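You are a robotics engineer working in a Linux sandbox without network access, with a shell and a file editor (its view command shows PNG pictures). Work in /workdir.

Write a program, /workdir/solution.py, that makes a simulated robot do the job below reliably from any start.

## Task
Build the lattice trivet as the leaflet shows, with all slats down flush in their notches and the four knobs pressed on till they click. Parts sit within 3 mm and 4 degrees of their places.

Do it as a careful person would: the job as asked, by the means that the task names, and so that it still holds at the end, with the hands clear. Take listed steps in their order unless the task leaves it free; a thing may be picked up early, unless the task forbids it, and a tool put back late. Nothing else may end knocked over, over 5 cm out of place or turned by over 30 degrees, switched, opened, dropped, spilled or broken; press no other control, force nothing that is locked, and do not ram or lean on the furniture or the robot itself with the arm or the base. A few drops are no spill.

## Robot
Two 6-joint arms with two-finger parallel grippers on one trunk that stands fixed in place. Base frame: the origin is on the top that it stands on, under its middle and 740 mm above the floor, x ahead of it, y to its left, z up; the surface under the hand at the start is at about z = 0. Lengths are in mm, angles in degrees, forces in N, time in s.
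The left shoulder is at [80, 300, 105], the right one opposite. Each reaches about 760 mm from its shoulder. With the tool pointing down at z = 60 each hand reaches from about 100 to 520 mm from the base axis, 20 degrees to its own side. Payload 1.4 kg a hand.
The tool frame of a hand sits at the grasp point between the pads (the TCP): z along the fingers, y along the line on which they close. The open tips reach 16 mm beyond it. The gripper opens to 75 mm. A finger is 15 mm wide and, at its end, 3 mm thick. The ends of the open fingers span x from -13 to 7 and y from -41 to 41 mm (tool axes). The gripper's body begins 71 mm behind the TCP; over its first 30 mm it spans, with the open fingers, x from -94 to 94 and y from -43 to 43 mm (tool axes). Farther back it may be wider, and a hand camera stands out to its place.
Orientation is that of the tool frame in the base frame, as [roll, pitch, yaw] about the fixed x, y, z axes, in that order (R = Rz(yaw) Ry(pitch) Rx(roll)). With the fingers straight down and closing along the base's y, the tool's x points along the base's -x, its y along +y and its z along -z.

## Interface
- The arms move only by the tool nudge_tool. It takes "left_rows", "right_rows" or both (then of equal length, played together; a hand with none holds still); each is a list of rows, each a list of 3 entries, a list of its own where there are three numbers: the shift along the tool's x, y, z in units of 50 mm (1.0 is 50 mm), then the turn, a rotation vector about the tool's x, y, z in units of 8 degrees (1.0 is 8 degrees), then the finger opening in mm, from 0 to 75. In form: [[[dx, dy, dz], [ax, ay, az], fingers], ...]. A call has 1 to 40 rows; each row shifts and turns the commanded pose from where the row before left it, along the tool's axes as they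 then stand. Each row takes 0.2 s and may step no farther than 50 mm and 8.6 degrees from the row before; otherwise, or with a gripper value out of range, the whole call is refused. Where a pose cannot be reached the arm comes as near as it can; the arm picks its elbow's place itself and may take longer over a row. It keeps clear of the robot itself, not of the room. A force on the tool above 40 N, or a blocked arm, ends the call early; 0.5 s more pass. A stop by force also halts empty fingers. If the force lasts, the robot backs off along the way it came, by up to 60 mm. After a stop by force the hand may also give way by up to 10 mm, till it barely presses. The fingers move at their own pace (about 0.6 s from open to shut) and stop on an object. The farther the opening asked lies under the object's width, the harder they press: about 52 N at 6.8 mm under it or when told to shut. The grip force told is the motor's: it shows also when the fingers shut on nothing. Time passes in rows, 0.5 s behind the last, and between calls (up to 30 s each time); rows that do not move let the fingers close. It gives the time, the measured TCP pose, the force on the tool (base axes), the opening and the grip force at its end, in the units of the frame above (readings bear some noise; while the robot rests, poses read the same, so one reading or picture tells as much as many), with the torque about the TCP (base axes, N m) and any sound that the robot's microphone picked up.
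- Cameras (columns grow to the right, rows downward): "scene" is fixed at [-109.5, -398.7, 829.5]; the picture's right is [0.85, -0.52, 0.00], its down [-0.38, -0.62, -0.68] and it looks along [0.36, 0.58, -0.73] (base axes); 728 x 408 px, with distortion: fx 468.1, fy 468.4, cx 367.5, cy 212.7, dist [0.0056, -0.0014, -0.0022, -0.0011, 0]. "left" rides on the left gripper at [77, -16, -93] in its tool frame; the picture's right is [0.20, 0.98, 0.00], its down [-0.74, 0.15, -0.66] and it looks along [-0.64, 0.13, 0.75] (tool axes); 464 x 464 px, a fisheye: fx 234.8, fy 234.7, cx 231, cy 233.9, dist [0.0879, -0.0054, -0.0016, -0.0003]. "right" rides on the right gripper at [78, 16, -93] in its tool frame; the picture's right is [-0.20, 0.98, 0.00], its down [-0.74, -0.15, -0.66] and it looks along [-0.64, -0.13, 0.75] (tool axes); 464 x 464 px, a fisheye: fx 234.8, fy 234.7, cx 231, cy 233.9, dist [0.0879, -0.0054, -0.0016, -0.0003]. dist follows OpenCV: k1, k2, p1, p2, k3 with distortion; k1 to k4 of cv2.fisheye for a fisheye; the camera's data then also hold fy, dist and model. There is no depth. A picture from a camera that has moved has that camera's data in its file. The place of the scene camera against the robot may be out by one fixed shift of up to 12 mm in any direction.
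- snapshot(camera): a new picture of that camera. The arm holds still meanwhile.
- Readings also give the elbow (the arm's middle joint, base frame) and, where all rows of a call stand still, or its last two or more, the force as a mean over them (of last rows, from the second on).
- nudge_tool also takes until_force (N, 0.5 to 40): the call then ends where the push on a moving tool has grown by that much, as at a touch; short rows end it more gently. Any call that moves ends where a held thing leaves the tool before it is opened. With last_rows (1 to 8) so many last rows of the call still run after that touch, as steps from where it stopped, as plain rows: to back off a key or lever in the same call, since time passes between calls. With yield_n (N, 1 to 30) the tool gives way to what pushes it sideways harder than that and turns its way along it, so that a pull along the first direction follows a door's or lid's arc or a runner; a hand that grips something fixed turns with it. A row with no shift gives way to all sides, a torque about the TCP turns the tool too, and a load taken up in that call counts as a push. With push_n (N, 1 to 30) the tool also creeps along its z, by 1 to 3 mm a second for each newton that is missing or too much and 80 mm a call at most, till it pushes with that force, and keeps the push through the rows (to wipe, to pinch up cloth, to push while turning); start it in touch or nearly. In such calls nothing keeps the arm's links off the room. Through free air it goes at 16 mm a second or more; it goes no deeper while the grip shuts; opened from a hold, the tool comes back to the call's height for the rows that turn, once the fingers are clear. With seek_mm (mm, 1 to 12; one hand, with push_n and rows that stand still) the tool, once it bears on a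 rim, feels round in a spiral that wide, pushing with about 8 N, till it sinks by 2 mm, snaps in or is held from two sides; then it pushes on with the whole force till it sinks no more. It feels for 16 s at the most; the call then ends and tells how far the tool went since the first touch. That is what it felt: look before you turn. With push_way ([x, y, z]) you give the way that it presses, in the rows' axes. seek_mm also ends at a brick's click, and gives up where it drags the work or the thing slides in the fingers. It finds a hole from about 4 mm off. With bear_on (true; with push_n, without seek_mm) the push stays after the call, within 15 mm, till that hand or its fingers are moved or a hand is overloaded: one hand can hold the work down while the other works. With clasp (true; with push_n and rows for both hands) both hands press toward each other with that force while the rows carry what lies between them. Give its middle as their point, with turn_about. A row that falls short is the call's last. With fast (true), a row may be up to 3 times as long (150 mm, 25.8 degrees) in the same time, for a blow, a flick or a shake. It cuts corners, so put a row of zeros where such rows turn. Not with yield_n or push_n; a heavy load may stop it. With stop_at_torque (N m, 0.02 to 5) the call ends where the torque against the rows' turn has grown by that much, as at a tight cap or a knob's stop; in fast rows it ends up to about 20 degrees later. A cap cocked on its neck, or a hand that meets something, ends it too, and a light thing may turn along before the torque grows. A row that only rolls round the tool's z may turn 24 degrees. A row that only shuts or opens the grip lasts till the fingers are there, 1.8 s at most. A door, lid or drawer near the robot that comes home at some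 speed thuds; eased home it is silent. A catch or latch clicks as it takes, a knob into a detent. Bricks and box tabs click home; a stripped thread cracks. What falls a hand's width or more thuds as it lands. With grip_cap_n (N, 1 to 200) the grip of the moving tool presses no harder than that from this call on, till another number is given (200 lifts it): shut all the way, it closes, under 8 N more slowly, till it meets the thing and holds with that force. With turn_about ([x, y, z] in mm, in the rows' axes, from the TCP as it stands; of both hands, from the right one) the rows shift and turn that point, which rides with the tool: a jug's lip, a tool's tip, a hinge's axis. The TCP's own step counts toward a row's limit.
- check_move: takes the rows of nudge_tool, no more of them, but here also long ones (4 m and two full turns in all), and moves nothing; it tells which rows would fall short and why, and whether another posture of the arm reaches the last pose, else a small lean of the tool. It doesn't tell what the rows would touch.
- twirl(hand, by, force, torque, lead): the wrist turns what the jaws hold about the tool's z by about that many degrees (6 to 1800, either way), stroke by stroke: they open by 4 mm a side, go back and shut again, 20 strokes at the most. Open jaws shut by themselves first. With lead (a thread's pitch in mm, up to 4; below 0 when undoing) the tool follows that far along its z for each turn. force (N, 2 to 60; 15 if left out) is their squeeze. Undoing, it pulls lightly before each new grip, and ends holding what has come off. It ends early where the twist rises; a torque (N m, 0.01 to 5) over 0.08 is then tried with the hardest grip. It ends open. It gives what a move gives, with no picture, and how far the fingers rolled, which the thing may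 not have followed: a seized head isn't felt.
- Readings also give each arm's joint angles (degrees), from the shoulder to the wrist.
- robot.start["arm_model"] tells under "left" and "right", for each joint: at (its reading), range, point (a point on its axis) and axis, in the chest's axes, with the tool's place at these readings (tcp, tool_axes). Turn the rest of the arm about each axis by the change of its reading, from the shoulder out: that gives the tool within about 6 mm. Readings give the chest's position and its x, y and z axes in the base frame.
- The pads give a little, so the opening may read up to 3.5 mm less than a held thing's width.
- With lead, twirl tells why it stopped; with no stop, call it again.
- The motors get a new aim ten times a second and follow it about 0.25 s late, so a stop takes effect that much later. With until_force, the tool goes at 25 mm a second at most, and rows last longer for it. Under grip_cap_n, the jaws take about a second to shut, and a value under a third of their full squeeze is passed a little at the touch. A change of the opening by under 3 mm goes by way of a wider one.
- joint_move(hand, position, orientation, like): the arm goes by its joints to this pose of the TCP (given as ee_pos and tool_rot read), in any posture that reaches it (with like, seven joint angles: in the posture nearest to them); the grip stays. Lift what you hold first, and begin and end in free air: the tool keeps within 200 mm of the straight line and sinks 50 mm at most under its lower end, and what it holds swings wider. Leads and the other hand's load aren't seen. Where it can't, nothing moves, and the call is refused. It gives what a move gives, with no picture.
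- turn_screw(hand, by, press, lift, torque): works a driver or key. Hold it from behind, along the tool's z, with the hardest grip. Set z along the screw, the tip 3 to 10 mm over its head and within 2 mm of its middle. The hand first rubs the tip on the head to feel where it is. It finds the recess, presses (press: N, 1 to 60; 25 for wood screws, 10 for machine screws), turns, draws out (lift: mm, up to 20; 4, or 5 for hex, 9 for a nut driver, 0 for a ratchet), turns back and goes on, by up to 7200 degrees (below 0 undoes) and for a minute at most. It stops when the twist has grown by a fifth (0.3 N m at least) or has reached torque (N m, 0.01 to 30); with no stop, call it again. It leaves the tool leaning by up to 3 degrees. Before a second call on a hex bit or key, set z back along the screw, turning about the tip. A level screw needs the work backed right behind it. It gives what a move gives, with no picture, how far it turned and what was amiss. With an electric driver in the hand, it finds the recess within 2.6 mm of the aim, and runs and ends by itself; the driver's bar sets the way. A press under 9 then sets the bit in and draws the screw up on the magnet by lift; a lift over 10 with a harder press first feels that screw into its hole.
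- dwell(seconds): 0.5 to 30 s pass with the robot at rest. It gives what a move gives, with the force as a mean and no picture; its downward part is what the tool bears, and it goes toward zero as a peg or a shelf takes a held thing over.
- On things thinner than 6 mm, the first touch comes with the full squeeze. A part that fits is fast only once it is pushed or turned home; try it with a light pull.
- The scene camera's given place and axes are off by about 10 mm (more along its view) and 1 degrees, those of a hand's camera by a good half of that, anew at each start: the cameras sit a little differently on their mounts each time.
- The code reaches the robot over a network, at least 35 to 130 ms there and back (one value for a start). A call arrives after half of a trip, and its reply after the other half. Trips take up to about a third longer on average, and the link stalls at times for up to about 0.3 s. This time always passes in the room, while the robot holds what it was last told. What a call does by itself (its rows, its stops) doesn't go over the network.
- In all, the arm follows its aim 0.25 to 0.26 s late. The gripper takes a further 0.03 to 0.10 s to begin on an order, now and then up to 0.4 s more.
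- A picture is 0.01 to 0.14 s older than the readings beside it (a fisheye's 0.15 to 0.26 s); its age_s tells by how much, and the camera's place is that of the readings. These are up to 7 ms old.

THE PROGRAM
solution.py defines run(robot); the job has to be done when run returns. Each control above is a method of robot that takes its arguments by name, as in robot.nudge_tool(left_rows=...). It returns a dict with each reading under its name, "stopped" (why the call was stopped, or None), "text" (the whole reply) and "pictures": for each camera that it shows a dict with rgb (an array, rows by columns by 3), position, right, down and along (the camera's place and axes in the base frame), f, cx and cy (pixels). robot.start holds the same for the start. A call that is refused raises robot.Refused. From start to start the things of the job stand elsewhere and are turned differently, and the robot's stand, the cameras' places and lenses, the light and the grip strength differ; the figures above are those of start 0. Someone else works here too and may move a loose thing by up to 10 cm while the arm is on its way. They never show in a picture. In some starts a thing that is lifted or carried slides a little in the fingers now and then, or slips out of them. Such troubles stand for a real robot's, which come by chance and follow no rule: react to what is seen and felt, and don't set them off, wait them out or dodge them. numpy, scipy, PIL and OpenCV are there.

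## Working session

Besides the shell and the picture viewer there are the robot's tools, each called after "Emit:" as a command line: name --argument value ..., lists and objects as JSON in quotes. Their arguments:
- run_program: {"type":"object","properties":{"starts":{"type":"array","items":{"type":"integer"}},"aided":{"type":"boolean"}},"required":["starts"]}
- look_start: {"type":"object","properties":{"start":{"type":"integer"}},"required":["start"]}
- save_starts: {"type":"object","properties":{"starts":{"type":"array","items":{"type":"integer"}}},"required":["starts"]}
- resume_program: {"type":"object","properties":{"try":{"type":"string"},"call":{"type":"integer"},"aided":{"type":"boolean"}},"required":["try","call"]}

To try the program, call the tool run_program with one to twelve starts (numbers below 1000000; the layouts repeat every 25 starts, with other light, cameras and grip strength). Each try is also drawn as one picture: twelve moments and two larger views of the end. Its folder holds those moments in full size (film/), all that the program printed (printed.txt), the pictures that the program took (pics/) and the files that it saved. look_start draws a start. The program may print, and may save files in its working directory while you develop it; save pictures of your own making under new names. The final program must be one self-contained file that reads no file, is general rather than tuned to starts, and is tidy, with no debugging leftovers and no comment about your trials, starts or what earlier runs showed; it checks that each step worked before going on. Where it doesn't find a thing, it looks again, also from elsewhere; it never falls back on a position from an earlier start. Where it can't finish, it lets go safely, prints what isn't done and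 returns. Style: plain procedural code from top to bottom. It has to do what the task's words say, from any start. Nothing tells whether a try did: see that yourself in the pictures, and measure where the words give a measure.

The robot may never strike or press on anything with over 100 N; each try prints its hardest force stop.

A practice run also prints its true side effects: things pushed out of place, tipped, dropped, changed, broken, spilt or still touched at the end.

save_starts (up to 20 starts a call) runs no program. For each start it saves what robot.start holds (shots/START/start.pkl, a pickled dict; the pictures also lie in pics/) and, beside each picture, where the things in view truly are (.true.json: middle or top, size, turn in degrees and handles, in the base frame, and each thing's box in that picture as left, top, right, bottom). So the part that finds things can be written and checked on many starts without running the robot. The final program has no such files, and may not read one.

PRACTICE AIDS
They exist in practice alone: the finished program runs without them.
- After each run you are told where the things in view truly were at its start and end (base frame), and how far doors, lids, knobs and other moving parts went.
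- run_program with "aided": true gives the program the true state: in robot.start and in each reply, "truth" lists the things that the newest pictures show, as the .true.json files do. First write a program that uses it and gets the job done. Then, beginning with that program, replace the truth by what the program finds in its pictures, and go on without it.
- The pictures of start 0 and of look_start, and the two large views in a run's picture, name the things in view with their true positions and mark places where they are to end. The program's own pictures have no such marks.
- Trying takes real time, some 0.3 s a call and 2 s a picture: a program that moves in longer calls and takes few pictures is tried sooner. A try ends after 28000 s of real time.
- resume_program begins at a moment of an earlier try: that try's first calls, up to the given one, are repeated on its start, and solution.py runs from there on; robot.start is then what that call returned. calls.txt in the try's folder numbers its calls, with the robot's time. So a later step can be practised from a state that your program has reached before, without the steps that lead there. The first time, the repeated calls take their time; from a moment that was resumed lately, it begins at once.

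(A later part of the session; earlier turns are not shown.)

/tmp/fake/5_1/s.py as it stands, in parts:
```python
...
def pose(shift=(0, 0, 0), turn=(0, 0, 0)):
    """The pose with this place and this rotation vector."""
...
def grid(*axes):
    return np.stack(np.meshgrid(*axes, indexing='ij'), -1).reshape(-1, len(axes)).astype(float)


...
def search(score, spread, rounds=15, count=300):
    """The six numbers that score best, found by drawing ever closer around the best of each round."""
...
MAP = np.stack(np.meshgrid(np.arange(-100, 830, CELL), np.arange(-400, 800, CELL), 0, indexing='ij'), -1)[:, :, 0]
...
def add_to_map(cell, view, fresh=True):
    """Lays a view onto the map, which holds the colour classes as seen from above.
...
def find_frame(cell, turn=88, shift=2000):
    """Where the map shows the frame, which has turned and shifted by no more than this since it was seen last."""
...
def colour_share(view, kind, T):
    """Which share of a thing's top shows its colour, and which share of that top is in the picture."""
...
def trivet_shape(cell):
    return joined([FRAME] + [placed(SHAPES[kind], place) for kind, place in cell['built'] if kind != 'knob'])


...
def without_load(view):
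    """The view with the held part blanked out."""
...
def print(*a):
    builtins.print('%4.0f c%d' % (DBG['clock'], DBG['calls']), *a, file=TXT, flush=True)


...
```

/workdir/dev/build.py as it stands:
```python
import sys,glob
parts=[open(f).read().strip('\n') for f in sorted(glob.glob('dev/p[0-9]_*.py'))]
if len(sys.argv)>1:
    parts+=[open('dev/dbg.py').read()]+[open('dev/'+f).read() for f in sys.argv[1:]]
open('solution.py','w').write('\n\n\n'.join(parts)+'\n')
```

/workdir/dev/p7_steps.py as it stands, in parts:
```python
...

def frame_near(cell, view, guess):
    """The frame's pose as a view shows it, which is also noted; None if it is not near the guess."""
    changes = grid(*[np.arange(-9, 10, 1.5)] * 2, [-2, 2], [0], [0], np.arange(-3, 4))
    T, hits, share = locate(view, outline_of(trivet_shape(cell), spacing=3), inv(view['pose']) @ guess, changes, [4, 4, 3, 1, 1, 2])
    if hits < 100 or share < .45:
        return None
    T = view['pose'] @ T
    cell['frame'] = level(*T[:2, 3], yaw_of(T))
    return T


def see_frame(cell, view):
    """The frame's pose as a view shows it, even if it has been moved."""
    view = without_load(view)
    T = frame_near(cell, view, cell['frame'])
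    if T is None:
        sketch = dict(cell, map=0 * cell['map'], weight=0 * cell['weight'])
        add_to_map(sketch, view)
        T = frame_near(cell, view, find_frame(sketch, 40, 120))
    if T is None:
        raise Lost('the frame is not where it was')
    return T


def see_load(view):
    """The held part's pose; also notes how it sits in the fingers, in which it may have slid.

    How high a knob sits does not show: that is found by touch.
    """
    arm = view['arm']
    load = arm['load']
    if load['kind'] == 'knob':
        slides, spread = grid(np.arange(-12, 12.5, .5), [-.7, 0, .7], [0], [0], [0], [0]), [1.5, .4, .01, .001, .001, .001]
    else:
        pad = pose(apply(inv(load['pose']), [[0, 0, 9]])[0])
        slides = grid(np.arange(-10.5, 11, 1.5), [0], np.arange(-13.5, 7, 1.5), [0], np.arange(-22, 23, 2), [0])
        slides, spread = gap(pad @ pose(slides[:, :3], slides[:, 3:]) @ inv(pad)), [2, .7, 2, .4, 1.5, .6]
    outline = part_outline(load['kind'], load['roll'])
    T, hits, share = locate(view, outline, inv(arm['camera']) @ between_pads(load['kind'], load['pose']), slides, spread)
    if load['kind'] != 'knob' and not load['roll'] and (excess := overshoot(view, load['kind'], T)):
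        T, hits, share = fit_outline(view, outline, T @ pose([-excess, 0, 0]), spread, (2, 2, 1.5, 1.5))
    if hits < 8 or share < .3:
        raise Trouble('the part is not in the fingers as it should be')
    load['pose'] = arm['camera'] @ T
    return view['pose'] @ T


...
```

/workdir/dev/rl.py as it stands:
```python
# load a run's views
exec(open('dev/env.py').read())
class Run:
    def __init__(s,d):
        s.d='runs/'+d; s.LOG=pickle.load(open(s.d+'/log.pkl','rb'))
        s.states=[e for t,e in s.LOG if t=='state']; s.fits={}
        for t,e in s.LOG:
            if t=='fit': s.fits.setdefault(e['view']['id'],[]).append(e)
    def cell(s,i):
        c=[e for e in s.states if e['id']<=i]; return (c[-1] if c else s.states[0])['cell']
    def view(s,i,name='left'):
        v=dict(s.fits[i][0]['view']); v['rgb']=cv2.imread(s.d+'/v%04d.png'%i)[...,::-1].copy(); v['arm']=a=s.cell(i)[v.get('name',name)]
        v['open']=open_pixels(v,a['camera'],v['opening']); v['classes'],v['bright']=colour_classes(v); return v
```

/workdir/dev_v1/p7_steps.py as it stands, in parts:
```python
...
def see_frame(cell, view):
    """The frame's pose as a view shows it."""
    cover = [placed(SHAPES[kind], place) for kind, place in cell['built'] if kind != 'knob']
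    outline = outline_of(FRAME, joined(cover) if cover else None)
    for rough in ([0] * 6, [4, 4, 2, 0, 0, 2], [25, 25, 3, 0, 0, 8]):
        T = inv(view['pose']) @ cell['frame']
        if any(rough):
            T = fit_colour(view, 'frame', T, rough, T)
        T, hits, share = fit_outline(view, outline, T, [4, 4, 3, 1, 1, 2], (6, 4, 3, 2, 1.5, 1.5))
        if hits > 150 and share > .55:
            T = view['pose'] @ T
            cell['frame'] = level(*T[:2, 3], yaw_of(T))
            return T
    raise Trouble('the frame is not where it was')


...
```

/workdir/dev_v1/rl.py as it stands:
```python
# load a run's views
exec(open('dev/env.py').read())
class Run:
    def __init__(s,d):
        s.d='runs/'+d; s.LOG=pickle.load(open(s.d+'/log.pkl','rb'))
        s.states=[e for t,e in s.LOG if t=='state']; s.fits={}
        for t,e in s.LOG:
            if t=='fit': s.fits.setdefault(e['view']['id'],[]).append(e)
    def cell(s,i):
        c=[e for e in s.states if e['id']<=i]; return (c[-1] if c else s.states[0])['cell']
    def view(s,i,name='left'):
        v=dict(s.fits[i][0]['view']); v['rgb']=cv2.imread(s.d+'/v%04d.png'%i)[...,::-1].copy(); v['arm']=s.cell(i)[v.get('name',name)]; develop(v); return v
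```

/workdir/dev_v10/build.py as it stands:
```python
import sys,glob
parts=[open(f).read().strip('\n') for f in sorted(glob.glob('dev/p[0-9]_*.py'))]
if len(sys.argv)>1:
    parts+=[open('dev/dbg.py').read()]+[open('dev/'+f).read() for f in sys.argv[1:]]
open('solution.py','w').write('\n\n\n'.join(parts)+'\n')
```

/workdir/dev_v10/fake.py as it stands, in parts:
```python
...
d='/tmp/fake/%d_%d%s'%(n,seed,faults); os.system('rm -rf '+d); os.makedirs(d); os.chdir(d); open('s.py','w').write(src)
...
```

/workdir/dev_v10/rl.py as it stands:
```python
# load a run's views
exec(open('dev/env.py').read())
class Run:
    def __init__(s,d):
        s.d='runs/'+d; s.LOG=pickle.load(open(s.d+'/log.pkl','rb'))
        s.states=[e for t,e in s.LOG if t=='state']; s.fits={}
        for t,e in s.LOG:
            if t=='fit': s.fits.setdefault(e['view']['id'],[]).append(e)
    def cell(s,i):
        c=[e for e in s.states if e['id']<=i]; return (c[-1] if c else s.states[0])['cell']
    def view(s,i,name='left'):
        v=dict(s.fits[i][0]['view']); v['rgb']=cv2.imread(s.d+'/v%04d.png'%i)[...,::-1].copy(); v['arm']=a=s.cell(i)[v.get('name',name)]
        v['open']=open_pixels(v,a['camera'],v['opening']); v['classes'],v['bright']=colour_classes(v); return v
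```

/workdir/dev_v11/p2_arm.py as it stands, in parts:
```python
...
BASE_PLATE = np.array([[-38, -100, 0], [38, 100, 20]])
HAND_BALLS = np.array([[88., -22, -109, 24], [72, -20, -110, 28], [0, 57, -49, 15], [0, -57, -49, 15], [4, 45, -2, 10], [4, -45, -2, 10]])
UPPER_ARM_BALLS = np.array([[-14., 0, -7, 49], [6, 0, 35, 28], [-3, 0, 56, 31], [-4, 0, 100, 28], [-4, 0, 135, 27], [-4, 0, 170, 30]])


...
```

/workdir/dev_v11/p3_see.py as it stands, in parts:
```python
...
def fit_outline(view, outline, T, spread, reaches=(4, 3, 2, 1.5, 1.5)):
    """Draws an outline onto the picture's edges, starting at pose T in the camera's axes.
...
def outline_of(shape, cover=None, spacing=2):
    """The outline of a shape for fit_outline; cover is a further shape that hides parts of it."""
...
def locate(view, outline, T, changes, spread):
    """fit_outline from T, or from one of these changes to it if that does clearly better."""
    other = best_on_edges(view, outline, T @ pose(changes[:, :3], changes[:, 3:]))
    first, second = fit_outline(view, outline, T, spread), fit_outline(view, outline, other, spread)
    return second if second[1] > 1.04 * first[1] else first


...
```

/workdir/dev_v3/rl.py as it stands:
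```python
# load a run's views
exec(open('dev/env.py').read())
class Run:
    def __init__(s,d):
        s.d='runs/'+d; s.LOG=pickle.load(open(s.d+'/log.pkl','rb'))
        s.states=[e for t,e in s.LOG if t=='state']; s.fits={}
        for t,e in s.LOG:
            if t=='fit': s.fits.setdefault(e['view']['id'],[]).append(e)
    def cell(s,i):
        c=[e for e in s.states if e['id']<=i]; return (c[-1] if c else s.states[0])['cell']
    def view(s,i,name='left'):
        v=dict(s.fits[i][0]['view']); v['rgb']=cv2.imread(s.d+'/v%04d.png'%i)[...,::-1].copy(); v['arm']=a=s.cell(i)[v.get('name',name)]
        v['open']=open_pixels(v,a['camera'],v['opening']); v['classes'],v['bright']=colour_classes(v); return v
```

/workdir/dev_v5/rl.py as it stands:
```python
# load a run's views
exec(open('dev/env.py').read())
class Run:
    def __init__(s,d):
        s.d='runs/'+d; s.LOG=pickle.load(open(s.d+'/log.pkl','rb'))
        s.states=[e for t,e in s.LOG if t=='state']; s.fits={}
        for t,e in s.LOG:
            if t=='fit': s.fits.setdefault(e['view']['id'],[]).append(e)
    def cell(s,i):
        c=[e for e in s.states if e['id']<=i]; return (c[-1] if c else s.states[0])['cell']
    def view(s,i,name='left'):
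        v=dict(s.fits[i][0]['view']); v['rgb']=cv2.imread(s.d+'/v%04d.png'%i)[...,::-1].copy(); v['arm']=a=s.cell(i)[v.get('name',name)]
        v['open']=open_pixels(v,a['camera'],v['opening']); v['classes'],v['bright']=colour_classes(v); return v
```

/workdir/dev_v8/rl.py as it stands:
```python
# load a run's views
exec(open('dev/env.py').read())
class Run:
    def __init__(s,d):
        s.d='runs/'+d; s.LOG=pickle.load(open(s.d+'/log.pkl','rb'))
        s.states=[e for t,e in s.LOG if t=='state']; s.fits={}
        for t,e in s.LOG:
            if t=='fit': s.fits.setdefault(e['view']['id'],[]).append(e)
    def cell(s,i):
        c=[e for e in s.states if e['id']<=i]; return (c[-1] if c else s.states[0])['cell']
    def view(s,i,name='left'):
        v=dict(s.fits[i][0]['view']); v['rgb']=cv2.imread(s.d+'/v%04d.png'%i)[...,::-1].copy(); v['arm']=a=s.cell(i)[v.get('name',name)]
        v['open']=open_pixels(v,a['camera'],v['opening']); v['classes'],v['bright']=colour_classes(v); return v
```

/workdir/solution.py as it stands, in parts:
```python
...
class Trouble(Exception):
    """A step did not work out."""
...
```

View /workdir/dev/a.png

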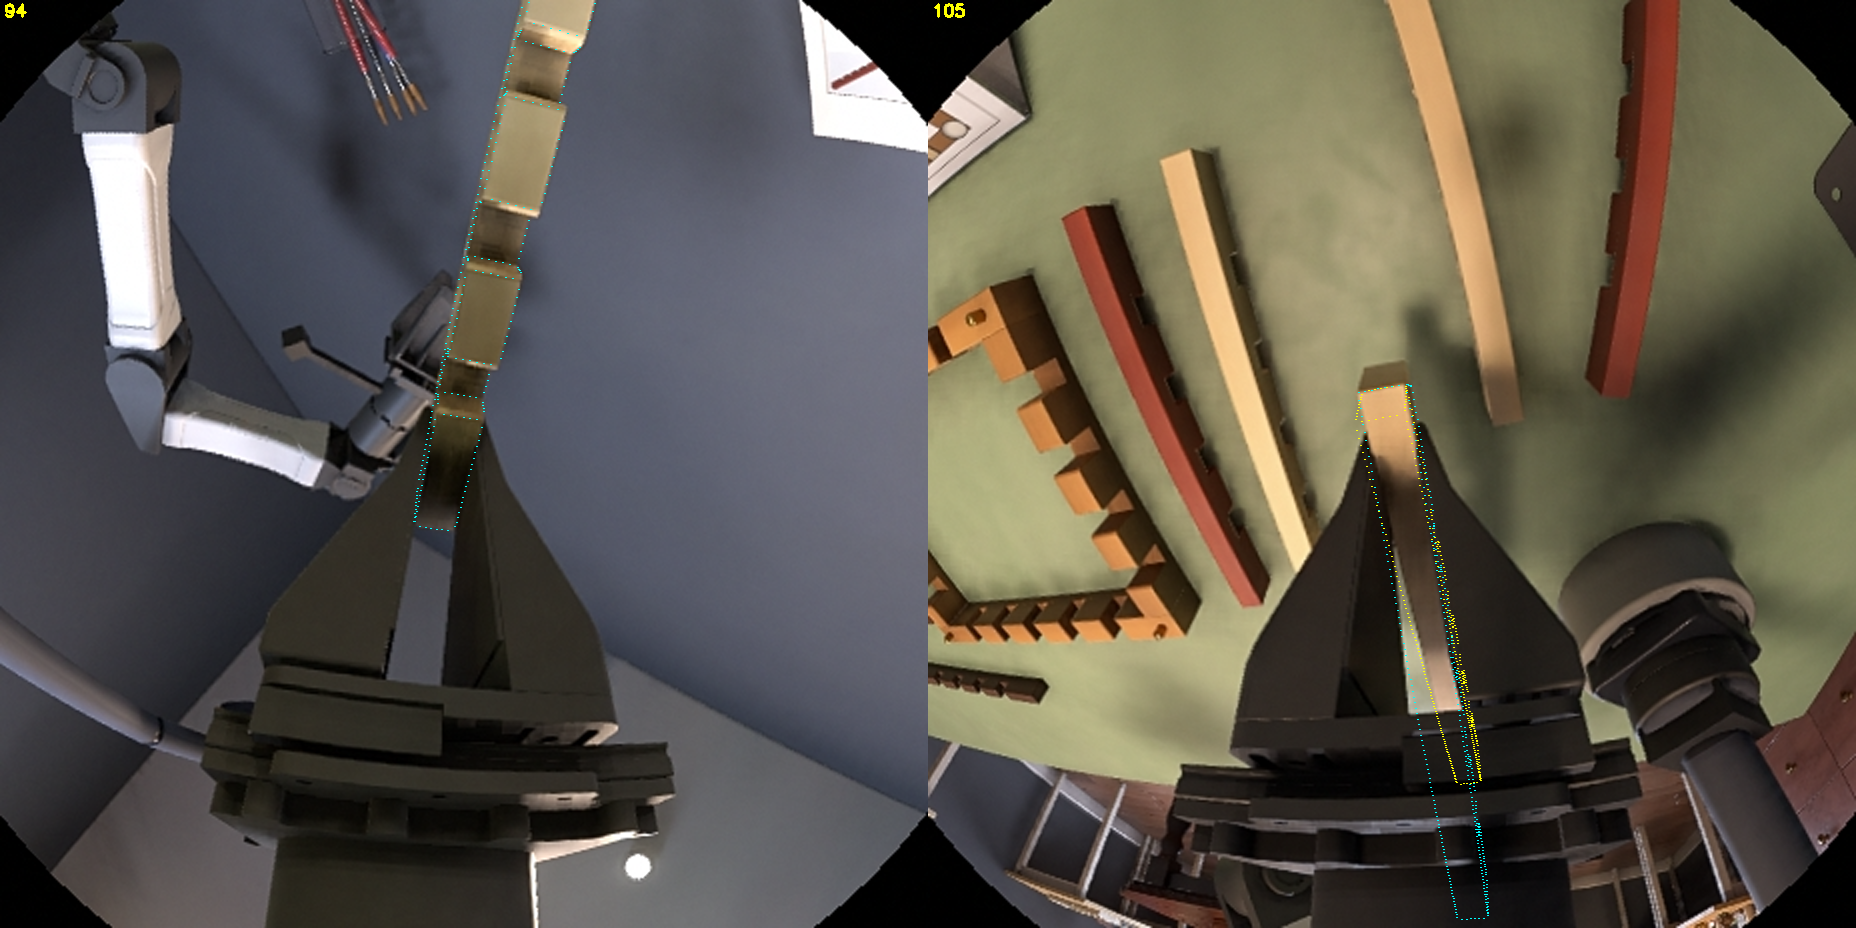

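```bash
cd /workdir; python3 - <<'E'
import glob,re,numpy as np
rows=[]
for f in sorted(glob.glob('runs/03[46789]_*/log.txt')):
    prev=None; lastpose=None
    for l in open(f):
        m=re.search(r'fit v(\d+) n(\d+) hits (\d+) share ([\d.]+)',l)
        if m: prev=m
        if re.search(r' (LOAD|HANGS) \[',l) and prev and int(prev[2])>100:
            v=np.array(re.findall(r'-?[\d.]+(?:e-?\d+)?',l[l.index('['):]),float)
            rows.append((f[5:17],int(prev[1]),int(prev[3]),float(prev[4]),v))
h=np.array([r[2] for r in rows]); x=np.array([r[4][0]*(1 if abs(r[4][5])<90 else -1) for r in rows])
for lo,hi in ((-130,-70),(-70,-50),(-50,-30),(-30,0),(0,130)):
    k=(x>lo)&(x<=hi); print(lo,hi,k.sum(),np.percentile(h[k],[0,2,10,50,90]) if k.any() else '')
for r,xx in zip(rows,x):
    if xx<-70: print(r[0],r[1],r[2],r[3],r[4][[0,2,3,4]].round())
E
```

```text
-130 -70 58 [ 0.   11.14 19.4  50.   74.  ]
-70 -50 55 [ 52.    52.56 104.   130.   139.  ]
-50 -30 1378 [ 34.   49.   80.  103.5 125. ]
-30 0 1391 [ 71.  99. 113. 139. 163.]
0 130 64 [ 69.    69.78 100.6  140.   172.  ]
034_start512 262 46 0.92 [-81.  20.   0.  -6.]
034_start512 262 46 0.92 [-81.  20.   0.  -6.]
034_start512 266 39 0.76 [-81.  20.   0.  -6.]
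034_start523 184 47 0.67 [-110.   18.   -0.  -21.]
034_start523 184 47 0.67 [-110.   18.   -0.  -21.]
034_start523 187 58 0.83 [-110.   18.   -0.  -20.]
034_start523 190 56 0.85 [-109.   18.   -0.  -20.]
036_start624 171 47 0.73 [-107.   20.    0.  -11.]
036_start624 171 47 0.73 [-107.   20.    0.  -11.]
036_start624 174 58 0.83 [-105.   18.   -0.  -16.]
037_start723 151 43 0.77 [-106.   22.    0.   -2.]
037_start723 151 43 0.77 [-106.   22.    0.   -2.]
037_start723 154 45 0.82 [-105.   20.    0.   -3.]
037_start723 157 34 0.56 [-105.   20.    0.   -2.]
037_start724 133 48 0.75 [-105.   20.    0.  -12.]
037_start724 133 48 0.75 [-105.   20.    0.  -12.]
037_start724 136 43 0.68 [-104.   19.    0.  -12.]
038_start816 141 74 0.82 [-103.   23.   -0.  -12.]
038_start816 141 74 0.82 [-103.   23.   -0.  -12.]
038_start816 145 69 0.78 [-102.   22.   -0.  -13.]
038_start816 148 65 0.69 [-101.   21.   -0.  -12.]
038_start816 315 52 0.93 [-83.  22.   0.  -4.]
038_start816 315 52 0.93 [-83.  22.   0.  -4.]
038_start816 318 46 0.84 [-83.  22.   0.  -4.]
038_start823 169 63 0.72 [-97.  19.   0.  -3.]
038_start823 169 63 0.72 [-97.  19.   0.  -3.]
038_start823 172 63 0.7 [-96.  19.   0.  -4.]
038_start823 175 77 0.86 [-96.  19.   0.  -4.]
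038_start824 192 46 0.72 [-106.   21.    0.  -11.]
038_start824 192 46 0.72 [-106.   21.    0.  -11.]
038_start824 195 42 0.68 [-105.   20.    0.  -12.]
039_start900 114 43 0.84 [-75.  21.   0.  10.]
039_start901 100 53 0.85 [-102.   21.    0.   -5.]
039_start901 100 53 0.85 [-102.   21.    0.   -5.]
039_start901 103 46 0.75 [-102.   20.    0.   -5.]
039_start901 125 17 0.28 [-108.   13.    0.  -10.]
039_start905 107 71 0.76 [-84.  20.  -0.  -6.]
039_start905 107 71 0.76 [-84.  20.  -0.  -6.]
039_start905 111 63 0.67 [-82.  18.  -0.  -6.]
039_start905 122 74 0.93 [ 80.  23. -32.  -0.]
039_start905 125 72 0.89 [ 80.  23. -33.  -0.]
039_start905 136 18 0.82 [-84.  11.   0. -29.]
039_start908 117 99 0.8 [-102.   21.   -0.   -4.]
039_start908 117 99 0.8 [-102.   21.   -0.   -4.]
039_start908 121 93 0.74 [-102.   22.    0.   -3.]
039_start908 144 0 0.0 [-109.   12.    0.  -26.]
039_start908 147 11 0.69 [-108.   12.    0.  -25.]
039_start913 103 56 0.86 [-81.  22.  -0.  -4.]
039_start913 103 56 0.86 [-81.  22.  -0.  -4.]
039_start913 107 44 0.69 [-81.  21.   0.  -4.]
039_start913 118 66 0.93 [ 76.  20. -14.   0.]
039_start913 129 12 0.27 [-83.  19.   0. -29.]
039_start916 105 16 0.94 [-75.  14.  -0.  33.]
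039_start918 103 54 0.92 [-104.   20.   -0.   -4.]
039_start918 103 54 0.92 [-104.   20.   -0.   -4.]
039_start918 107 53 0.84 [-104.   22.   -0.   -3.]
039_start918 118 20 0.5 [108.  13. -17.   0.]
039_start918 129 23 0.79 [-105.   12.   -0.  -43.]
```

```bash
cd /workdir; export OMP_NUM_THREADS=1 OPENBLAS_NUM_THREADS=1; python3 - <<'E'
import sys; sys.path.insert(0,'/workdir/dev'); from ed import *
sub('p7_steps.py',
('''    if hits < 8 or share < .3:
        raise Trouble('the part is not in the fingers as it should be')''','''    if hits < (8 if load['kind'] == 'knob' else 24) or share < .3:
        raise Trouble('the part does not show in the fingers as it should')'''))
E
python3 dev/build.py; cp solution.py sol_clean_v12.py; rm -rf dev_v12; mkdir dev_v12; cp dev/p[0-9]_*.py dev_v12/
(python3 dev/fake.py 24 3 msd | tail -5) 2>&1 | cut -c1-400 & (python3 dev/fake.py 9 4 msdf | tail -5) 2>&1 | cut -c1-400; wait
cmp solution.py sol_clean_v12.py; wc solution.py; awk 'length>130' solution.py | wc -l; grep -n "print(\|open(\|truth\|pickle\|DBG\|imwrite" solution.py | cut -c1-150; python3 -m pyflakes solution.py 2>&1 | head; diff sol_clean_035.py solution.py | grep -c '^>'
```

```text
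layout 24 msd done 13/13 clock 674 pics 118 cpu 61 |   60 c39 FAKE drop;  63 c40 long part: the move was cut short: the held thing left the tool; 345 c229 FAKE slide; 442 c296 FAKE moved knob;
layout 9 msdf done 13/13 clock 976 pics 203 cpu 110 |  189 c114 FAKE moved knob; 286 c175 FAKE frame moved [-32.94  -5.23]; 356 c224 pale part: the pale slat does not go into its notches; 442 c282 pale part: the pale slat does not go into its notches; 525 c340 pale part: the pale slat does not go into its notches; 591 c383 FAKE slide; 670 c434 FAKE drop; 673 c435 red part: the move was cut short: 
 1895 11972 90513 solution.py
3
723:def footprint(T, half_length, half_width):
732:    cell['map'][footprint(T, half + 6, 17 if kind == 'knob' else 14)] = np.eye(len(COLOURS))[CHANNEL['table']]
734:        cells = footprint(T, half, half if kind == 'knob' else SLAT_WIDTH / 2)
760:    best = np.unravel_index(np.argmax(match * footprint(before, shift, shift)), match.shape)
796:        aside = ~footprint(cell['frame'], FRAME_LENGTH / 2 + 25, FRAME_WIDTH / 2 + 25)
798:    plane[footprint(cell['frame'], FRAME_LENGTH / 2 + 3, FRAME_WIDTH / 2 + 3) | ~table_top(cell)] = -.3
805:    match[~in_work_area(cell, MAP) | footprint(cell['leaflet'] @ pose([90, 0, 0]), 102, LEAFLET_WIDTH / 2 + 15)] = 0
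807:        near = footprint(part['pose'], 20, 8) & (part['kind'] == kind)
810:        match[footprint(dud, 25, 15)] = 0
817:        match[footprint(T, half * .6 + 14, 16)] = 0
1195:    bare = (cell['map'][..., CHANNEL['table']] > .6) & ~footprint(cell['frame'], FRAME_LENGTH / 2, FRAME_WIDTH / 2)
1864:            print('%s part: %s' % (kind, trouble))
1895:    print('Not done, parts not in place: ' + ', '.join(missing) if missing else 'The trivet is built.')
python3.13: No module named pyflakes
56
```

```bash
cd /workdir; awk '$1>=280 && $1<=575' /tmp/fake/9_4msdf/log.txt | grep "PLAN\|MISS\|FAKE\|part:\|PLACED\|KNOWN\|TAKEN" | uniq | cut -c1-150 | (head -26; echo ...; tail -14); grep -n "inside" dev/fake.py | cut -c1-260 | head
```

```text
 282 c171 FAKE gripped at [-36.84   0.23  16.79]
 283 c171 TAKEN pale 11.3 [-0.18 -0.   -1.18  0.    0.06 -0.  ]
 286 c175 FAKE frame moved [-32.94  -5.23]
 291 c177   MISS [-3.53  2.84 60.18 -0.22 -0.38 -0.1 ] frame (252,133,-85) load [-36.84  -0.17  26.62   0.12  -0.46   0.23]
 294 c179   MISS [ 0.95 -0.35 25.44  0.03  0.06  0.18] frame (252,133,-85) load [-36.81  -0.16  26.54   0.14  -0.62   0.18]
 296 c181   MISS [ 0.73  0.06 19.71 -0.11 -0.24  0.09] frame (251,133,-85) load [-36.8   -0.17  26.6    0.08  -0.42   0.23]
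 299 c183   MISS [-0.49  1.25 28.76  0.11 -0.01  0.2 ] frame (252,133,-85) load [-36.79  -0.14  26.5    0.12  -0.41   0.24]
 302 c185   MISS [ 0.41 -0.21 25.11  0.08 -0.16 -0.12] frame (251,133,-85) load [-36.81  -0.14  26.48   0.1   -0.36   0.24]
 304 c187   MISS [-0.4   0.53 19.97  0.15 -0.09 -0.23] frame (251,133,-85) load [-36.78  -0.13  26.39   0.11  -0.33   0.25]
 306 c189   MISS [-1.65  2.33 28.29  0.43  0.15 -0.36] frame (252,133,-85) load [-36.79  -0.12  26.42   0.1   -0.32   0.26]
 309 c191   MISS [-0.41  0.27 24.78 -0.02  0.1  -0.  ] frame (251,133,-85) load [-36.77  -0.12  26.42   0.11  -0.32   0.26]
 312 c193   MISS [-0.36 -0.38 19.98  0.02  0.09  0.16] frame (252,133,-85) load [-36.78  -0.12  26.41   0.11  -0.34   0.25]
 314 c195   MISS [-0.38 -0.13 29.14 -0.06  0.06  0.17] frame (251,133,-85) load [-36.78  -0.13  26.43   0.11  -0.36   0.25]
 317 c197   MISS [-0.38 -0.18 24.84  0.09  0.1   0.02] frame (252,133,-85) load [-36.77  -0.12  26.42   0.11  -0.32   0.26]
 320 c199   MISS [-0.08 -0.66 19.96 -0.06 -0.03 -0.02] frame (252,133,-85) load [-36.78  -0.13  26.44   0.1   -0.33   0.25]
 322 c201   MISS [-1.25  0.08 27.9   0.25  0.3   0.01] frame (251,133,-85) load [-36.79  -0.13  26.41   0.11  -0.35   0.25]
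 325 c203   MISS [-1.04  0.79 23.52  0.12  0.15  0.06] frame (251,133,-85) load [-36.79  -0.13  26.43   0.1   -0.31   0.26]
 328 c205   MISS [-0.32  1.08 24.02  0.17  0.64  0.38] frame (251,133,-85) load [-36.91  -0.25  26.9    0.14  -0.88   0.11]
 331 c207   MISS [ 0.68 -1.05 25.48 -0.23  0.09  0.03] frame (252,133,-85) load [-36.76  -0.25  26.91   0.11  -1.3    0.02]
 334 c209   MISS [ 0.75  0.74 25.19  0.09  0.18  0.16] frame (252,133,-85) load [-36.77  -0.3   27.09   0.09  -1.58  -0.05]
 337 c211   MISS [ 0.46 -0.89 26.   -0.2  -0.7  -0.14] frame (252,133,-85) load [-36.95  -0.26  26.91   0.16  -0.83   0.12]
 340 c213   MISS [ 0.21  0.11 24.73  0.14 -0.18 -0.1 ] frame (252,133,-85) load [-36.86  -0.19  26.65   0.13  -0.53   0.19]
 342 c215   MISS [ 0.56  2.27 19.8   0.23 -0.24  0.16] frame (251,133,-85) load [-36.79  -0.16  26.54   0.12  -0.38   0.23]
 345 c217   MISS [ 0.45  2.7  28.72  0.27 -0.21  0.33] frame (251,133,-85) load [-36.83  -0.15  26.55   0.12  -0.32   0.25]
 348 c219   MISS [-0.07 -0.63 25.45 -0.16  0.01 -0.11] frame (252,133,-85) load [-36.79  -0.13  26.45   0.11  -0.37   0.25]
 351 c221   MISS [-0.4   0.29 25.31  0.01  0.05  0.01] frame (252,133,-85) load [-36.79  -0.13  26.48   0.09  -0.34   0.25]
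...
 494 c317   MISS [ 1.15 -1.14 29.32 -0.24 -0.25  0.1 ] frame (252,133,-85) load [-35.55  -0.12  27.23   0.04   9.52   0.22]
 497 c319   MISS [-0.95  0.52 24.27  0.03  0.29 -0.01] frame (252,133,-85) load [-35.56  -0.13  27.31   0.02   9.48   0.21]
 499 c321   MISS [-0.12  0.01 19.85 -0.11  0.1  -0.09] frame (252,133,-85) load [-35.55  -0.13  27.32   0.02   9.5    0.21]
 502 c323   MISS [-0.25 -0.02 29.91 -0.19  0.05 -0.09] frame (252,133,-85) load [-35.55  -0.13  27.32   0.02   9.48   0.21]
 504 c325   MISS [ 0.01  0.01 24.58 -0.01  0.06 -0.11] frame (252,133,-85) load [-35.55  -0.14  27.37   0.01   9.45   0.2 ]
 507 c327   MISS [-0.05  0.23 19.82 -0.05  0.11 -0.12] frame (252,133,-85) load [-35.56  -0.14  27.31   0.02   9.41   0.2 ]
 509 c329   MISS [ 0.33 -0.06 29.39 -0.11 -0.04 -0.24] frame (252,133,-85) load [-35.56  -0.14  27.37   0.04   9.46   0.21]
 512 c331   MISS [-0.24  0.09 24.25  0.14  0.24 -0.1 ] frame (252,133,-85) load [-35.56  -0.13  27.31   0.02   9.45   0.21]
 515 c333   MISS [-0.43  0.19 19.88  0.04  0.07  0.03] frame (252,133,-85) load [-35.56  -0.13  27.31   0.02   9.47   0.21]
 517 c335   MISS [-0.11  0.22 29.67 -0.22 -0.18 -0.1 ] frame (252,133,-85) load [-35.56  -0.13  27.28   0.04   9.51   0.22]
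 520 c337   MISS [ 0.55 -0.31 25.86 -0.13 -0.16  0.05] frame (252,133,-85) load [-35.55  -0.13  27.29   0.05   9.51   0.21]
 523 c339   MISS [-0.12  0.02 19.86  0.18  0.12  0.12] frame (252,133,-85) load [-35.54  -0.13  27.31   0.     9.52   0.22]
 525 c340 pale part: the pale slat does not go into its notches
 537 c347 FAKE released at height 0.0
23:        s.frame=LAY['frame']; s.parts=[dict(kind=p['kind'],pose=p['pose'].copy(),inside=False) for p in LAY['parts']]; s.todo={f:rg.integers(0,13) for f in faults}; s.picks=0
46:        if not((abs(loc[:,0])<128)&(abs(loc[:,1])<103)).any(): p['inside']=False; return T,max(0,-T[2,3])
47:        if m[2]>rim: p['inside']=False; return T,0
48:        if not p['inside']:
49:            p['inside']=(norm(m[:2])<2.2) if k=='knob' else (at_ends(k,m)[0]<1.5 and abs(m[0])<10)
50:            if not p['inside']: return T,rim-m[2]
53:            off=max([abs(s.place_of(o,o['pose'])[1][0]) for o in s.parts if o['kind']=='long' and o['inside']]+[0])
66:            if p['kind']=='knob' and p['inside'] and a['F']>9 and not p.get('click') and s.place_of(p,p['pose'])[1][2]<1: p['click']=True; a['sound']='\nheard: snap'
75:            if s.todo.get('m',99)<=s.picks and T[2,3]<100 and norm(near['pose'][:3,3]-T[:3,3])<110 and not near['inside']:
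82:                if o['inside']: o['pose']=M@o['pose']
```

```bash
cd /workdir; export OMP_NUM_THREADS=1 OPENBLAS_NUM_THREADS=1; sed "s/            if not p\['inside'\]: return T,rim-m\[2\]/            if not p['inside']: print('FAKE rim',m.round(2)); return T,rim-m[2]/" dev/fake.py > dev/fake2.py; echo "DBG['limit']=345" > dev/x_lim.py; python3 dev/fake2.py 9 4 msdf x_lim.py 2>&1 | tail -1 | cut -c1-100; grep "FAKE rim\|KNOWN" /tmp/fake/9_4msdf/log.txt | awk '!s[$2]++' | cut -c1-170| head -14; python3 - <<'E'
import glob,re,numpy as np
from collections import Counter
C=Counter()
for f in sorted(glob.glob('runs/03[4678]_*/log.txt')):
    n=0; kind=None
    for l in open(f):
        if 'TAKEN' in l: kind=l.split()[3]
        if 'does not go' in l and 'part:' in l: C['nogo']+=1
        if ' HEIGHT [' in l and kind!='knob':
            v=np.array(re.findall(r'-?[\d.]+',l[l.index('['):]),float)
            if v[2]>16.5: n+=1
        if 'BUILT' in l:
            if kind!='knob': C[n]+=1
            n=0
print(C)
E
```

```text
layout 9 msdf done 5/13 clock 348 pics 77 cpu 43 |  189 c114 FAKE moved knob; 286 c175 FAKE frame mo
  47 c31 KNOWN left [ 0.08 -0.09 -0.28  0.74  1.47 -1.06 -0.19  0.07 -0.17] cam [-3.38 -1.64  7.07  0.01 -0.02 -0.01] frame (248,135,-85) leaflet (470,54,-6) cpu 6.5
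 294 c180 FAKE rim [36.39  0.35 19.05  0.33 -0.19  0.12]
 296 c182 FAKE rim [36.01  0.73 16.02  0.25 -0.28  0.12]
 302 c186 FAKE rim [36.57 -0.41 17.56  0.19 -0.35 -0.2 ]
 304 c188 FAKE rim [35.86  0.3  16.48  0.32 -0.23 -0.2 ]
 309 c192 FAKE rim [36.34 -1.03 17.52  0.03 -0.18  0.18]
 312 c194 FAKE rim [36.5  -1.19 16.9   0.09 -0.12  0.18]
 317 c198 FAKE rim [34.88  0.4  18.91  0.37  0.1   0.03]
 320 c200 FAKE rim [35.43 -0.15 16.08  0.15 -0.11  0.03]
 340 c214 FAKE rim [37.18 -0.45 18.88  0.13 -0.7  -0.15]
 342 c216 FAKE rim [36.38  2.44 15.75  0.56 -0.27  0.19]
Counter({0: 388, 1: 38, 2: 3, 'nogo': 1, 4: 1, 3: 1})
```

```bash
cd /workdir; export OMP_NUM_THREADS=1 OPENBLAS_NUM_THREADS=1; grep -n "def locate" -A14 dev/p3_see.py; cat > dev/t77.py <<'E'
exec(open('dev/rl.py').read())
import re,glob,time
part=int(sys.argv[1]); out=[]; rg=np.random.default_rng(part)
for d in sorted(glob.glob('runs/03[78]_*'))[part::2]:
    r=Run(d[5:]); ids=[int(l.split()[1][1:]) for l in open(d+'/log.txt') if ' MISS ' in l or ' PLACED ' in l]
    for i in [ids[0],ids[1]]+list(rg.choice(ids,5)):
        if i not in r.fits: continue
        f=r.fits[i]; F=f[1] if f[1]['hits']>1.04*f[0]['hits'] else f[0]
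        cell=r.cell(i); view=without_load(r.view(i)); outline=outline_of(trivet_shape(cell),spacing=3)
        row=[(F['share'],colour_share(view,'frame',F['T'])[0])]
        for s in ((38,0),(-38,0),(0,36),(0,-36),(18,0),(0,18)):
            T,h,sh=fit_outline(view,outline,F['T']@pose([*s,0]),[4,4,3,1,1,2]); row.append((sh,colour_share(view,'frame',T)[0]))
        out.append((len(cell['built']),np.array(row)))
pickle.dump(out,open('/tmp/alias%d.pkl'%part,'wb'))
E
time (python3 dev/t77.py 0 & python3 dev/t77.py 1; wait); python3 - <<'E'
import pickle,numpy as np
o=sum([pickle.load(open('/tmp/alias%d.pkl'%p,'rb')) for p in (0,1)],[])
n=np.array([x[0] for x in o]); a=np.array([x[1] for x in o])
for lo,hi in ((0,0),(1,3),(4,8),(9,13)):
    k=(n>=lo)&(n<=hi); b=a[k]; al=b[:,1:,0].max(1)
    print(lo,hi,k.sum(),'true',np.percentile(b[:,0,0],[0,10,50]).round(2),'alias',np.percentile(al,[10,50,90,100]).round(2),'margin',np.sort(b[:,0,0]-al)[:3].round(2),'col true',np.percentile(b[:,0,1],[0,10,50]).round(2),'alias',np.percentile(b[:,1:,1].max(1),[50,100]).round(2))
E
```

```text
249:def locate(view, outline, T, changes, spread):
250-    """fit_outline from T, or from one of these changes to it if that does clearly better."""
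251-    other = best_on_edges(view, outline, T @ pose(changes[:, :3], changes[:, 3:]))
252-    first, second = fit_outline(view, outline, T, spread), fit_outline(view, outline, other, spread)
253-    return second if second[1] > 1.04 * first[1] else first
254-
255-
256-def search(score, spread, rounds=15, count=300):
257-    """The six numbers that score best, found by drawing ever closer around the best of each round."""
258-    random = np.random.default_rng(0)
259-    mean, cover = np.zeros(6), np.diag(np.square(spread, dtype=float))
260-    for done in range(rounds):
261-        draws = random.multivariate_normal(mean, cover, count)
262-        best = draws[np.argsort(-score(draws, done / rounds))[:count // 10]]
263-        cover = .7 * (best - mean).T @ (best - mean) / len(best) + .3 * cover
0 0 62 true [0.66 0.69 0.75] alias [0.49 0.55 0.69 0.75] margin [0.04 0.05 0.06] col true [0.55 0.61 0.69] alias [0.63 0.84]
1 3 36 true [0.64 0.67 0.75] alias [0.55 0.63 0.7  0.76] margin [0.   0.04 0.06] col true [0.57 0.66 0.76] alias [0.74 0.96]
4 8 39 true [0.67 0.69 0.75] alias [0.5  0.54 0.58 0.62] margin [0.13 0.14 0.14] col true [0.78 0.86 0.9 ] alias [0.51 0.84]
9 13 31 true [0.7  0.72 0.76] alias [0.57 0.62 0.69 0.76] margin [0.08 0.08 0.09] col true [0.31 0.56 0.9 ] alias [0.51 0.8 ]
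real	0m43.574s
user	1m21.302s
sys	0m1.862s
```

```bash
cd /workdir; export OMP_NUM_THREADS=1 OPENBLAS_NUM_THREADS=1; grep -n "def best_on_edges" -A22 dev/p3_see.py; python3 - <<'E'
import pickle,glob,numpy as np
n=0
for d in sorted(glob.glob('runs/0[123]*_start*')):
    try: L=pickle.load(open(d+'/log.pkl','rb')); t=open(d+'/log.txt').read()
    except Exception: continue
    if 'BUILT' not in t: continue
    n+=1; last=None
    for tag,e in L:
        if tag=='truth' and isinstance(e,dict):
            for x in e.get('things') or []:
                if x['name']=='trivet frame':
                    c=np.r_[x['centre'][:2],x['yaw']]
                    if last is not None and np.hypot(*(c-last)[:2])>12: print(d,lid,e['id'],c-last,'built',sum('BUILT' in l and int(l.split()[1][1:])<e['id'] for l in t.split('\n')))
                    last,lid=c,e['id']
print(n)
E
cat > dev/t78.py <<'E'
exec(open('dev/rl.py').read())
import re,glob,time
part=int(sys.argv[1]); out=[]; rg=np.random.default_rng(part)
for d in sorted(glob.glob('runs/03[78]_*'))[part::2]:
    r=Run(d[5:]); ls=[l for l in open(d+'/log.txt') if ' MISS ' in l or ' PLACED ' in l]
    for l in [ls[0],ls[1]]+list(rg.choice(ls,5)):
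        i=int(l.split()[1][1:]); h=float(re.findall(r'-?[\d.]+',l[l.index('['):])[2]) if 'MISS' in l else 99
        if i not in r.fits: continue
        f=r.fits[i]; F=f[1] if f[1]['hits']>1.04*f[0]['hits'] else f[0]
        cell=dict(r.cell(i),map=np.zeros(MAP.shape[:2]+(6,),np.float32),weight=np.zeros(MAP.shape[:2]+(1,))); view=without_load(r.view(i))
        W=view['pose']@F['T']; t=time.process_time()
        add_to_map(cell,view); G=find_frame(cell,40,120); t1=time.process_time()-t
        changes = grid(*[np.arange(-9, 10, 1.5)] * 2, [-2, 2], [0], [0], np.arange(-3, 4))
        T, hits, share = locate(view, outline_of(trivet_shape(cell), spacing=3), inv(view['pose']) @ G, changes, [4, 4, 3, 1, 1, 2])
        out.append((len(cell['built']),h,norm((G-W)[:2,3]),norm((T-F['T'])[:3,3]),hits/F['hits'],share-F['share'],t1,time.process_time()-t-t1))
pickle.dump(out,open('/tmp/alias%d.pkl'%part,'wb'))
E
time (python3 dev/t78.py 0 & python3 dev/t78.py 1; wait); python3 - <<'E'
import pickle,numpy as np
np.set_printoptions(suppress=True,linewidth=150)
a=np.array(sum([pickle.load(open('/tmp/alias%d.pkl'%p,'rb')) for p in (0,1)],[]))
print(len(a),a[:,6:].mean(0),np.percentile(a[:,2],[50,90])); print(a[a[:,3]>3][:,:6].round(2))
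E
```

```text
238:def best_on_edges(view, outline, poses):
239-    """The one of these poses at which an outline lies best on the picture's edges."""
240-    points, ways = outline(inv(poses).mean(0)[:3, 3])
241-    shown = np.flatnonzero(look_up(view['open'], project(view, apply(poses.mean(0), points))) > .99)
242-    some = np.random.default_rng(0).permutation(shown)[:160]
243-    pixels, normals, _ = pixels_and_normals(view, poses, points[some], ways[some])
244-    image = blurred(np.log(view['rgb'] + 8.), 1)
245-    steps = norm(look_up(image, pixels + 1.5 * normals) - look_up(image, pixels - 1.5 * normals), axis=-1)
246-    return poses[np.argmax((np.sqrt(steps) * look_up(view['open'], pixels)).sum(1))]
247-
248-
249-def locate(view, outline, T, changes, spread):
250-    """fit_outline from T, or from one of these changes to it if that does clearly better."""
251-    other = best_on_edges(view, outline, T @ pose(changes[:, :3], changes[:, 3:]))
252-    first, second = fit_outline(view, outline, T, spread), fit_outline(view, outline, other, spread)
253-    return second if second[1] > 1.04 * first[1] else first
254-
255-
256-def search(score, spread, rounds=15, count=300):
257-    """The six numbers that score best, found by drawing ever closer around the best of each round."""
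258-    random = np.random.default_rng(0)
259-    mean, cover = np.zeros(6), np.diag(np.square(spread, dtype=float))
260-    for done in range(rounds):
runs/015_start21 171 178 [-63.  -5. -15.] built 3
runs/016_start9 31 34 [53.  3.  1.] built 0
runs/017_start26 31 34 [ 23. -54.   1.] built 0
runs/017_start4 31 34 [-45.  23.  -1.] built 0
runs/017_start4 79 86 [ 41. -90.  -2.] built 0
runs/017_start4 86 89 [-53. 105.  30.] built 0
runs/018_start41 376 380 [20. 41. 34.] built 9
runs/018_start41 380 383 [  2.  19. -17.] built 9
runs/018_start41 383 386 [15. 52. 31.] built 9
runs/018_start41 386 389 [ 60. 107.  31.] built 9
runs/020_start37 174 181 [-3. 14.  3.] built 5
runs/020_start42 116 123 [-64. -40. -22.] built 2
runs/020_start42 502 504 [ 3. 12.  0.] built 2
runs/025_start263 53 55 [-60.  37.   0.] built 0
runs/032_start416 31 34 [-51.  16.  -1.] built 0
runs/039_start913 48 53 [-52.  21.   1.] built 0
184
168 [0.19825002 0.3030304 ] [ 4.89734314 11.93050151]
[[ 7.   25.29 16.06 12.4   0.53 -0.34]
 [12.   12.59 25.49 25.65  0.48 -0.44]
 [ 9.   12.6  29.85 36.33  0.71 -0.15]
 [ 9.    1.75 17.87 12.63  0.61 -0.28]
 [ 2.   -0.34 11.08 11.11  0.19 -0.64]
 [ 5.    0.72 16.15 12.15  0.48 -0.38]
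 [12.    2.11 27.96 37.79  0.85 -0.19]
 [12.   10.44 83.53 75.89  0.92 -0.19]
 [ 2.   62.6  20.31 23.22  0.45 -0.46]
 [11.   12.12 20.46 23.98  0.65 -0.27]
 [10.   12.45 86.6  75.84  0.87 -0.18]
 [10.   45.15 87.82 75.73  0.85 -0.18]
 [12.   11.02 24.08 26.48  0.33 -0.55]
 [11.    1.19 13.03 12.12  0.66 -0.3 ]
 [12.   41.53 35.57 37.59  0.68 -0.21]]
real	0m50.863s
user	1m33.763s
sys	0m3.555s
```

```bash
cd /workdir; export OMP_NUM_THREADS=1 OPENBLAS_NUM_THREADS=1; cat > dev/t79.py <<'E'
exec(open('dev/rl.py').read())
import re,glob,time
part=int(sys.argv[1]); out=[]; rg=np.random.default_rng(part)
for d in (sorted(glob.glob('runs/03[678]_*'))+['runs/032_start416'])[part::2]:
    r=Run(d[5:]); ls=[l for l in open(d+'/log.txt') if ' MISS ' in l]
    for l in ls[:1]+list(rg.choice(ls,1)):
        i=int(l.split()[1][1:])
        if i not in r.fits: continue
        f=r.fits[i]; F=max([x for x in f if len(x['pts'])>700] or f[:2],key=lambda x:x['hits'])
        cell=r.cell(i); view=without_load(r.view(i)); outline=outline_of(trivet_shape(cell), spacing=3)
        changes = grid(*[np.arange(-9, 10, 1.5)] * 2, [-2, 2], [0], [0], np.arange(-3, 4))
        for k in range(6):
            a=rg.uniform(0,2*np.pi) if k>3 else k*np.pi/2; s=rg.uniform(35,90)*np.array([np.cos(a),np.sin(a),0])
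            T, hits, share = locate(view, outline, F['T']@pose(s), changes, [4, 4, 3, 1, 1, 2])
            out.append((len(cell['built']),k,*s[:2],hits,share,F['hits'],F['share']))
pickle.dump(out,open('/tmp/alias%d.pkl'%part,'wb'))
E
time (python3 dev/t79.py 0 & python3 dev/t79.py 1; wait); python3 - <<'E'
import pickle,numpy as np
np.set_printoptions(suppress=True,linewidth=150)
a=np.array(sum([pickle.load(open('/tmp/alias%d.pkl'%p,'rb')) for p in (0,1)],[]))
ok=a[:,5]>=.45; e=a[:,0]==0
print(len(a),'accepted: axis',ok[e&(a[:,1]<4)].mean(),'random',ok[e&(a[:,1]>3)].mean())
b=a[ok]
for name,m in (('hits',lambda h,s:h),('share',lambda h,s:s),('h*s',lambda h,s:h*s),('h*s2',lambda h,s:h*s*s),('h*s4',lambda h,s:h*s**4)):
    print(name,np.sort(m(b[:,6],b[:,7])/m(b[:,4],b[:,5]))[:8].round(2))
E
```

```text
444 accepted: axis 0.20121951219512196 random 0.06097560975609756
hits [1.12 1.13 1.15 1.18 1.19 1.19 1.22 1.32]
share [1.03 1.14 1.14 1.15 1.16 1.18 1.18 1.18]
h*s [1.24 1.36 1.41 1.41 1.48 1.5  1.57 1.59]
h*s2 [1.28 1.63 1.66 1.66 1.72 1.79 1.95 1.96]
h*s4 [1.37 2.19 2.25 2.3  2.34 2.47 2.61 2.87]
real	1m3.985s
user	1m55.597s
sys	0m3.885s
```

```bash
cd /workdir; export OMP_NUM_THREADS=1 OPENBLAS_NUM_THREADS=1; python3 - <<'E'
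import sys; sys.path.insert(0,'/workdir/dev'); from ed import *
sub('p7_steps.py',
('''def frame_near(cell, view, guess):
    """The frame's pose as a view shows it, which is also noted; None if it is not near the guess."""
''','''def frame_near(cell, view, guesses):
    """The frame's pose as a view shows it, which is also noted; None if it is not near one of the guesses.

    A second guess has to fit clearly better than the first.
    """
'''),
('''    T, hits, share = locate(view, outline_of(trivet_shape(cell), spacing=3), inv(view['pose']) @ guess, changes, [4, 4, 3, 1, 1, 2])
''','''    outline = outline_of(trivet_shape(cell), spacing=3)
    fits = [locate(view, outline, inv(view['pose']) @ guess, changes, [4, 4, 3, 1, 1, 2]) for guess in guesses]
    T, hits, share = fits[-1] if fits[-1][1] > 1.08 * fits[0][1] else fits[0]
'''),
('''    """The frame's pose as a view shows it, even if it has been moved."""
    view = without_load(view)
    T = frame_near(cell, view, cell['frame'])
    if T is None:
        sketch = dict(cell, map=0 * cell['map'], weight=0 * cell['weight'])
        add_to_map(sketch, view)
        T = frame_near(cell, view, find_frame(sketch, 40, 120))
''','''    """The frame's pose as a view shows it.

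    It is also searched afresh, since a frame that has been moved along its rails still fits fairly well where it was.
    """
    view, sketch = without_load(view), dict(cell, map=0 * cell['map'], weight=0 * cell['weight'])
    add_to_map(sketch, view)
    T = frame_near(cell, view, [cell['frame'], find_frame(sketch, 40, 120)])
'''),
('''        frame_near(cell, view, cell['frame'])''','''        frame_near(cell, view, [cell['frame']])'''))
E
python3 dev/build.py; awk 'length>130 {print FILENAME": "FNR": "length}' dev/p[0-9]_*.py
(python3 dev/fake.py 1 5 mf | tail -5) 2>&1 | cut -c1-400 & (python3 dev/fake.py 9 4 msdf | tail -5) 2>&1 | cut -c1-400; wait
```

```text
dev/p2_arm.py: 13: 138
dev/p2_arm.py: 14: 134
layout 1 mf done 13/13 clock 628 pics 113 cpu 84 |  258 c168 FAKE frame moved [-18.85 -10.71]; 281 c186 FAKE moved red; 573 c361 FAKE hand in table -2.2360014240297765; 573 c361 FAKE hand in table -2.2360014240297765;
layout 9 msdf done 13/13 clock 1216 pics 209 cpu 143 |  189 c114 FAKE moved knob; 286 c175 FAKE frame moved [-32.94  -5.23]; 416 c261 FAKE slide; 502 c313 FAKE drop; 505 c314 knob part: the move was cut short: the held thing left the tool; 530 c330 knob part: the fingers closed to 0.0 mm; 595 c368 knob part: the fingers closed to 0.0 mm; 698 c423 knob part: the knob part has gone;
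```

```bash
cd /workdir; python3 - <<'E'
import sys; sys.path.insert(0,'/workdir/dev'); from ed import *
sub('p2_arm.py',
('''[0, -57, -49, 15], [4, 45, -2, 10]''','''[0, -57, -49, 15],
                       [4, 45, -2, 10]'''),
('''[-4, 0, 100, 28], [-4, 0, 135, 27]''','''[-4, 0, 100, 28],
                            [-4, 0, 135, 27]'''))
E
python3 dev/build.py; cp solution.py sol_clean_v12.py; cp dev/p[0-9]_*.py dev_v12/; python3 -c "import solution"; rm -rf __pycache__; awk '$1>=490 && $1<=600' /tmp/fake/9_4msdf/log.txt | grep "PLAN\|SEEN\|FAKE\|part:\|TAKEN" | uniq | cut -c1-120 | head -20; grep -n "FAKE drop" dev/fake.py | cut -c1-420
```

```text
 493 c307 FAKE gripped at [-1.27 -0.61 12.57]
 494 c307 TAKEN knob 20.3 [-0.92  0.02  1.41 -0.14 -0.09  0.05]
 502 c313 FAKE drop
 502 c313 FAKE released at height 54.98595842536329
 505 c314 knob part: the move was cut short: the held thing left the tool
 508 c317 PLAN knob left (335,12,-60) x4/l-5 cost 1 True cpu 0.4
 511 c320   SEEN knob (0, '(324,16,0)', np.float64(0.0)) [0, 90, 180, 270]
 511 c320 PLAN knob left (324,16,-24) x4/l0 cost -19 True cpu 0.4
 515 c323   SEEN knob (0, '(329,24,0)', np.float64(0.0)) [0, 90, 180, 270]
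 515 c323 PLAN knob left (329,24,-24) x4/l0 cost -25 True cpu 0.4
 523 c327   SEEN knob (0, '(333,22,-24)', np.float64(-0.7)) [0]
 530 c330 knob part: the fingers closed to 0.0 mm
 534 c333 PLAN knob left (375,382,12) x4/l0 cost 1 True cpu 0.4
 538 c336   SEEN knob (0, '(376,384,0)', np.float64(-0.0)) [0, 90, 180, 270]
 538 c336 PLAN knob left (376,384,12) x4/l0 cost -25 True cpu 0.4
 547 c340   SEEN knob (0, '(377,385,12)', np.float64(-0.4)) [0]
 550 c342 FAKE gripped at [ 0.26 -0.04 10.39]
 551 c342 TAKEN knob 20.3 [-1.67 -0.01 -0.77  0.05 -0.35  0.05]
 579 c359 PLAN knob left (335,22,-36) x4/l0 cost 1 True cpu 0.3
 583 c362   SEEN knob (0, '(323,19,-0)', np.float64(0.0)) [0, 90, 180, 270]
72:            if s.todo.get('d',99)<s.picks: del s.todo['d']; print('FAKE drop'); s.drop(a); a['width']=0; return 'the held thing left the tool'
```

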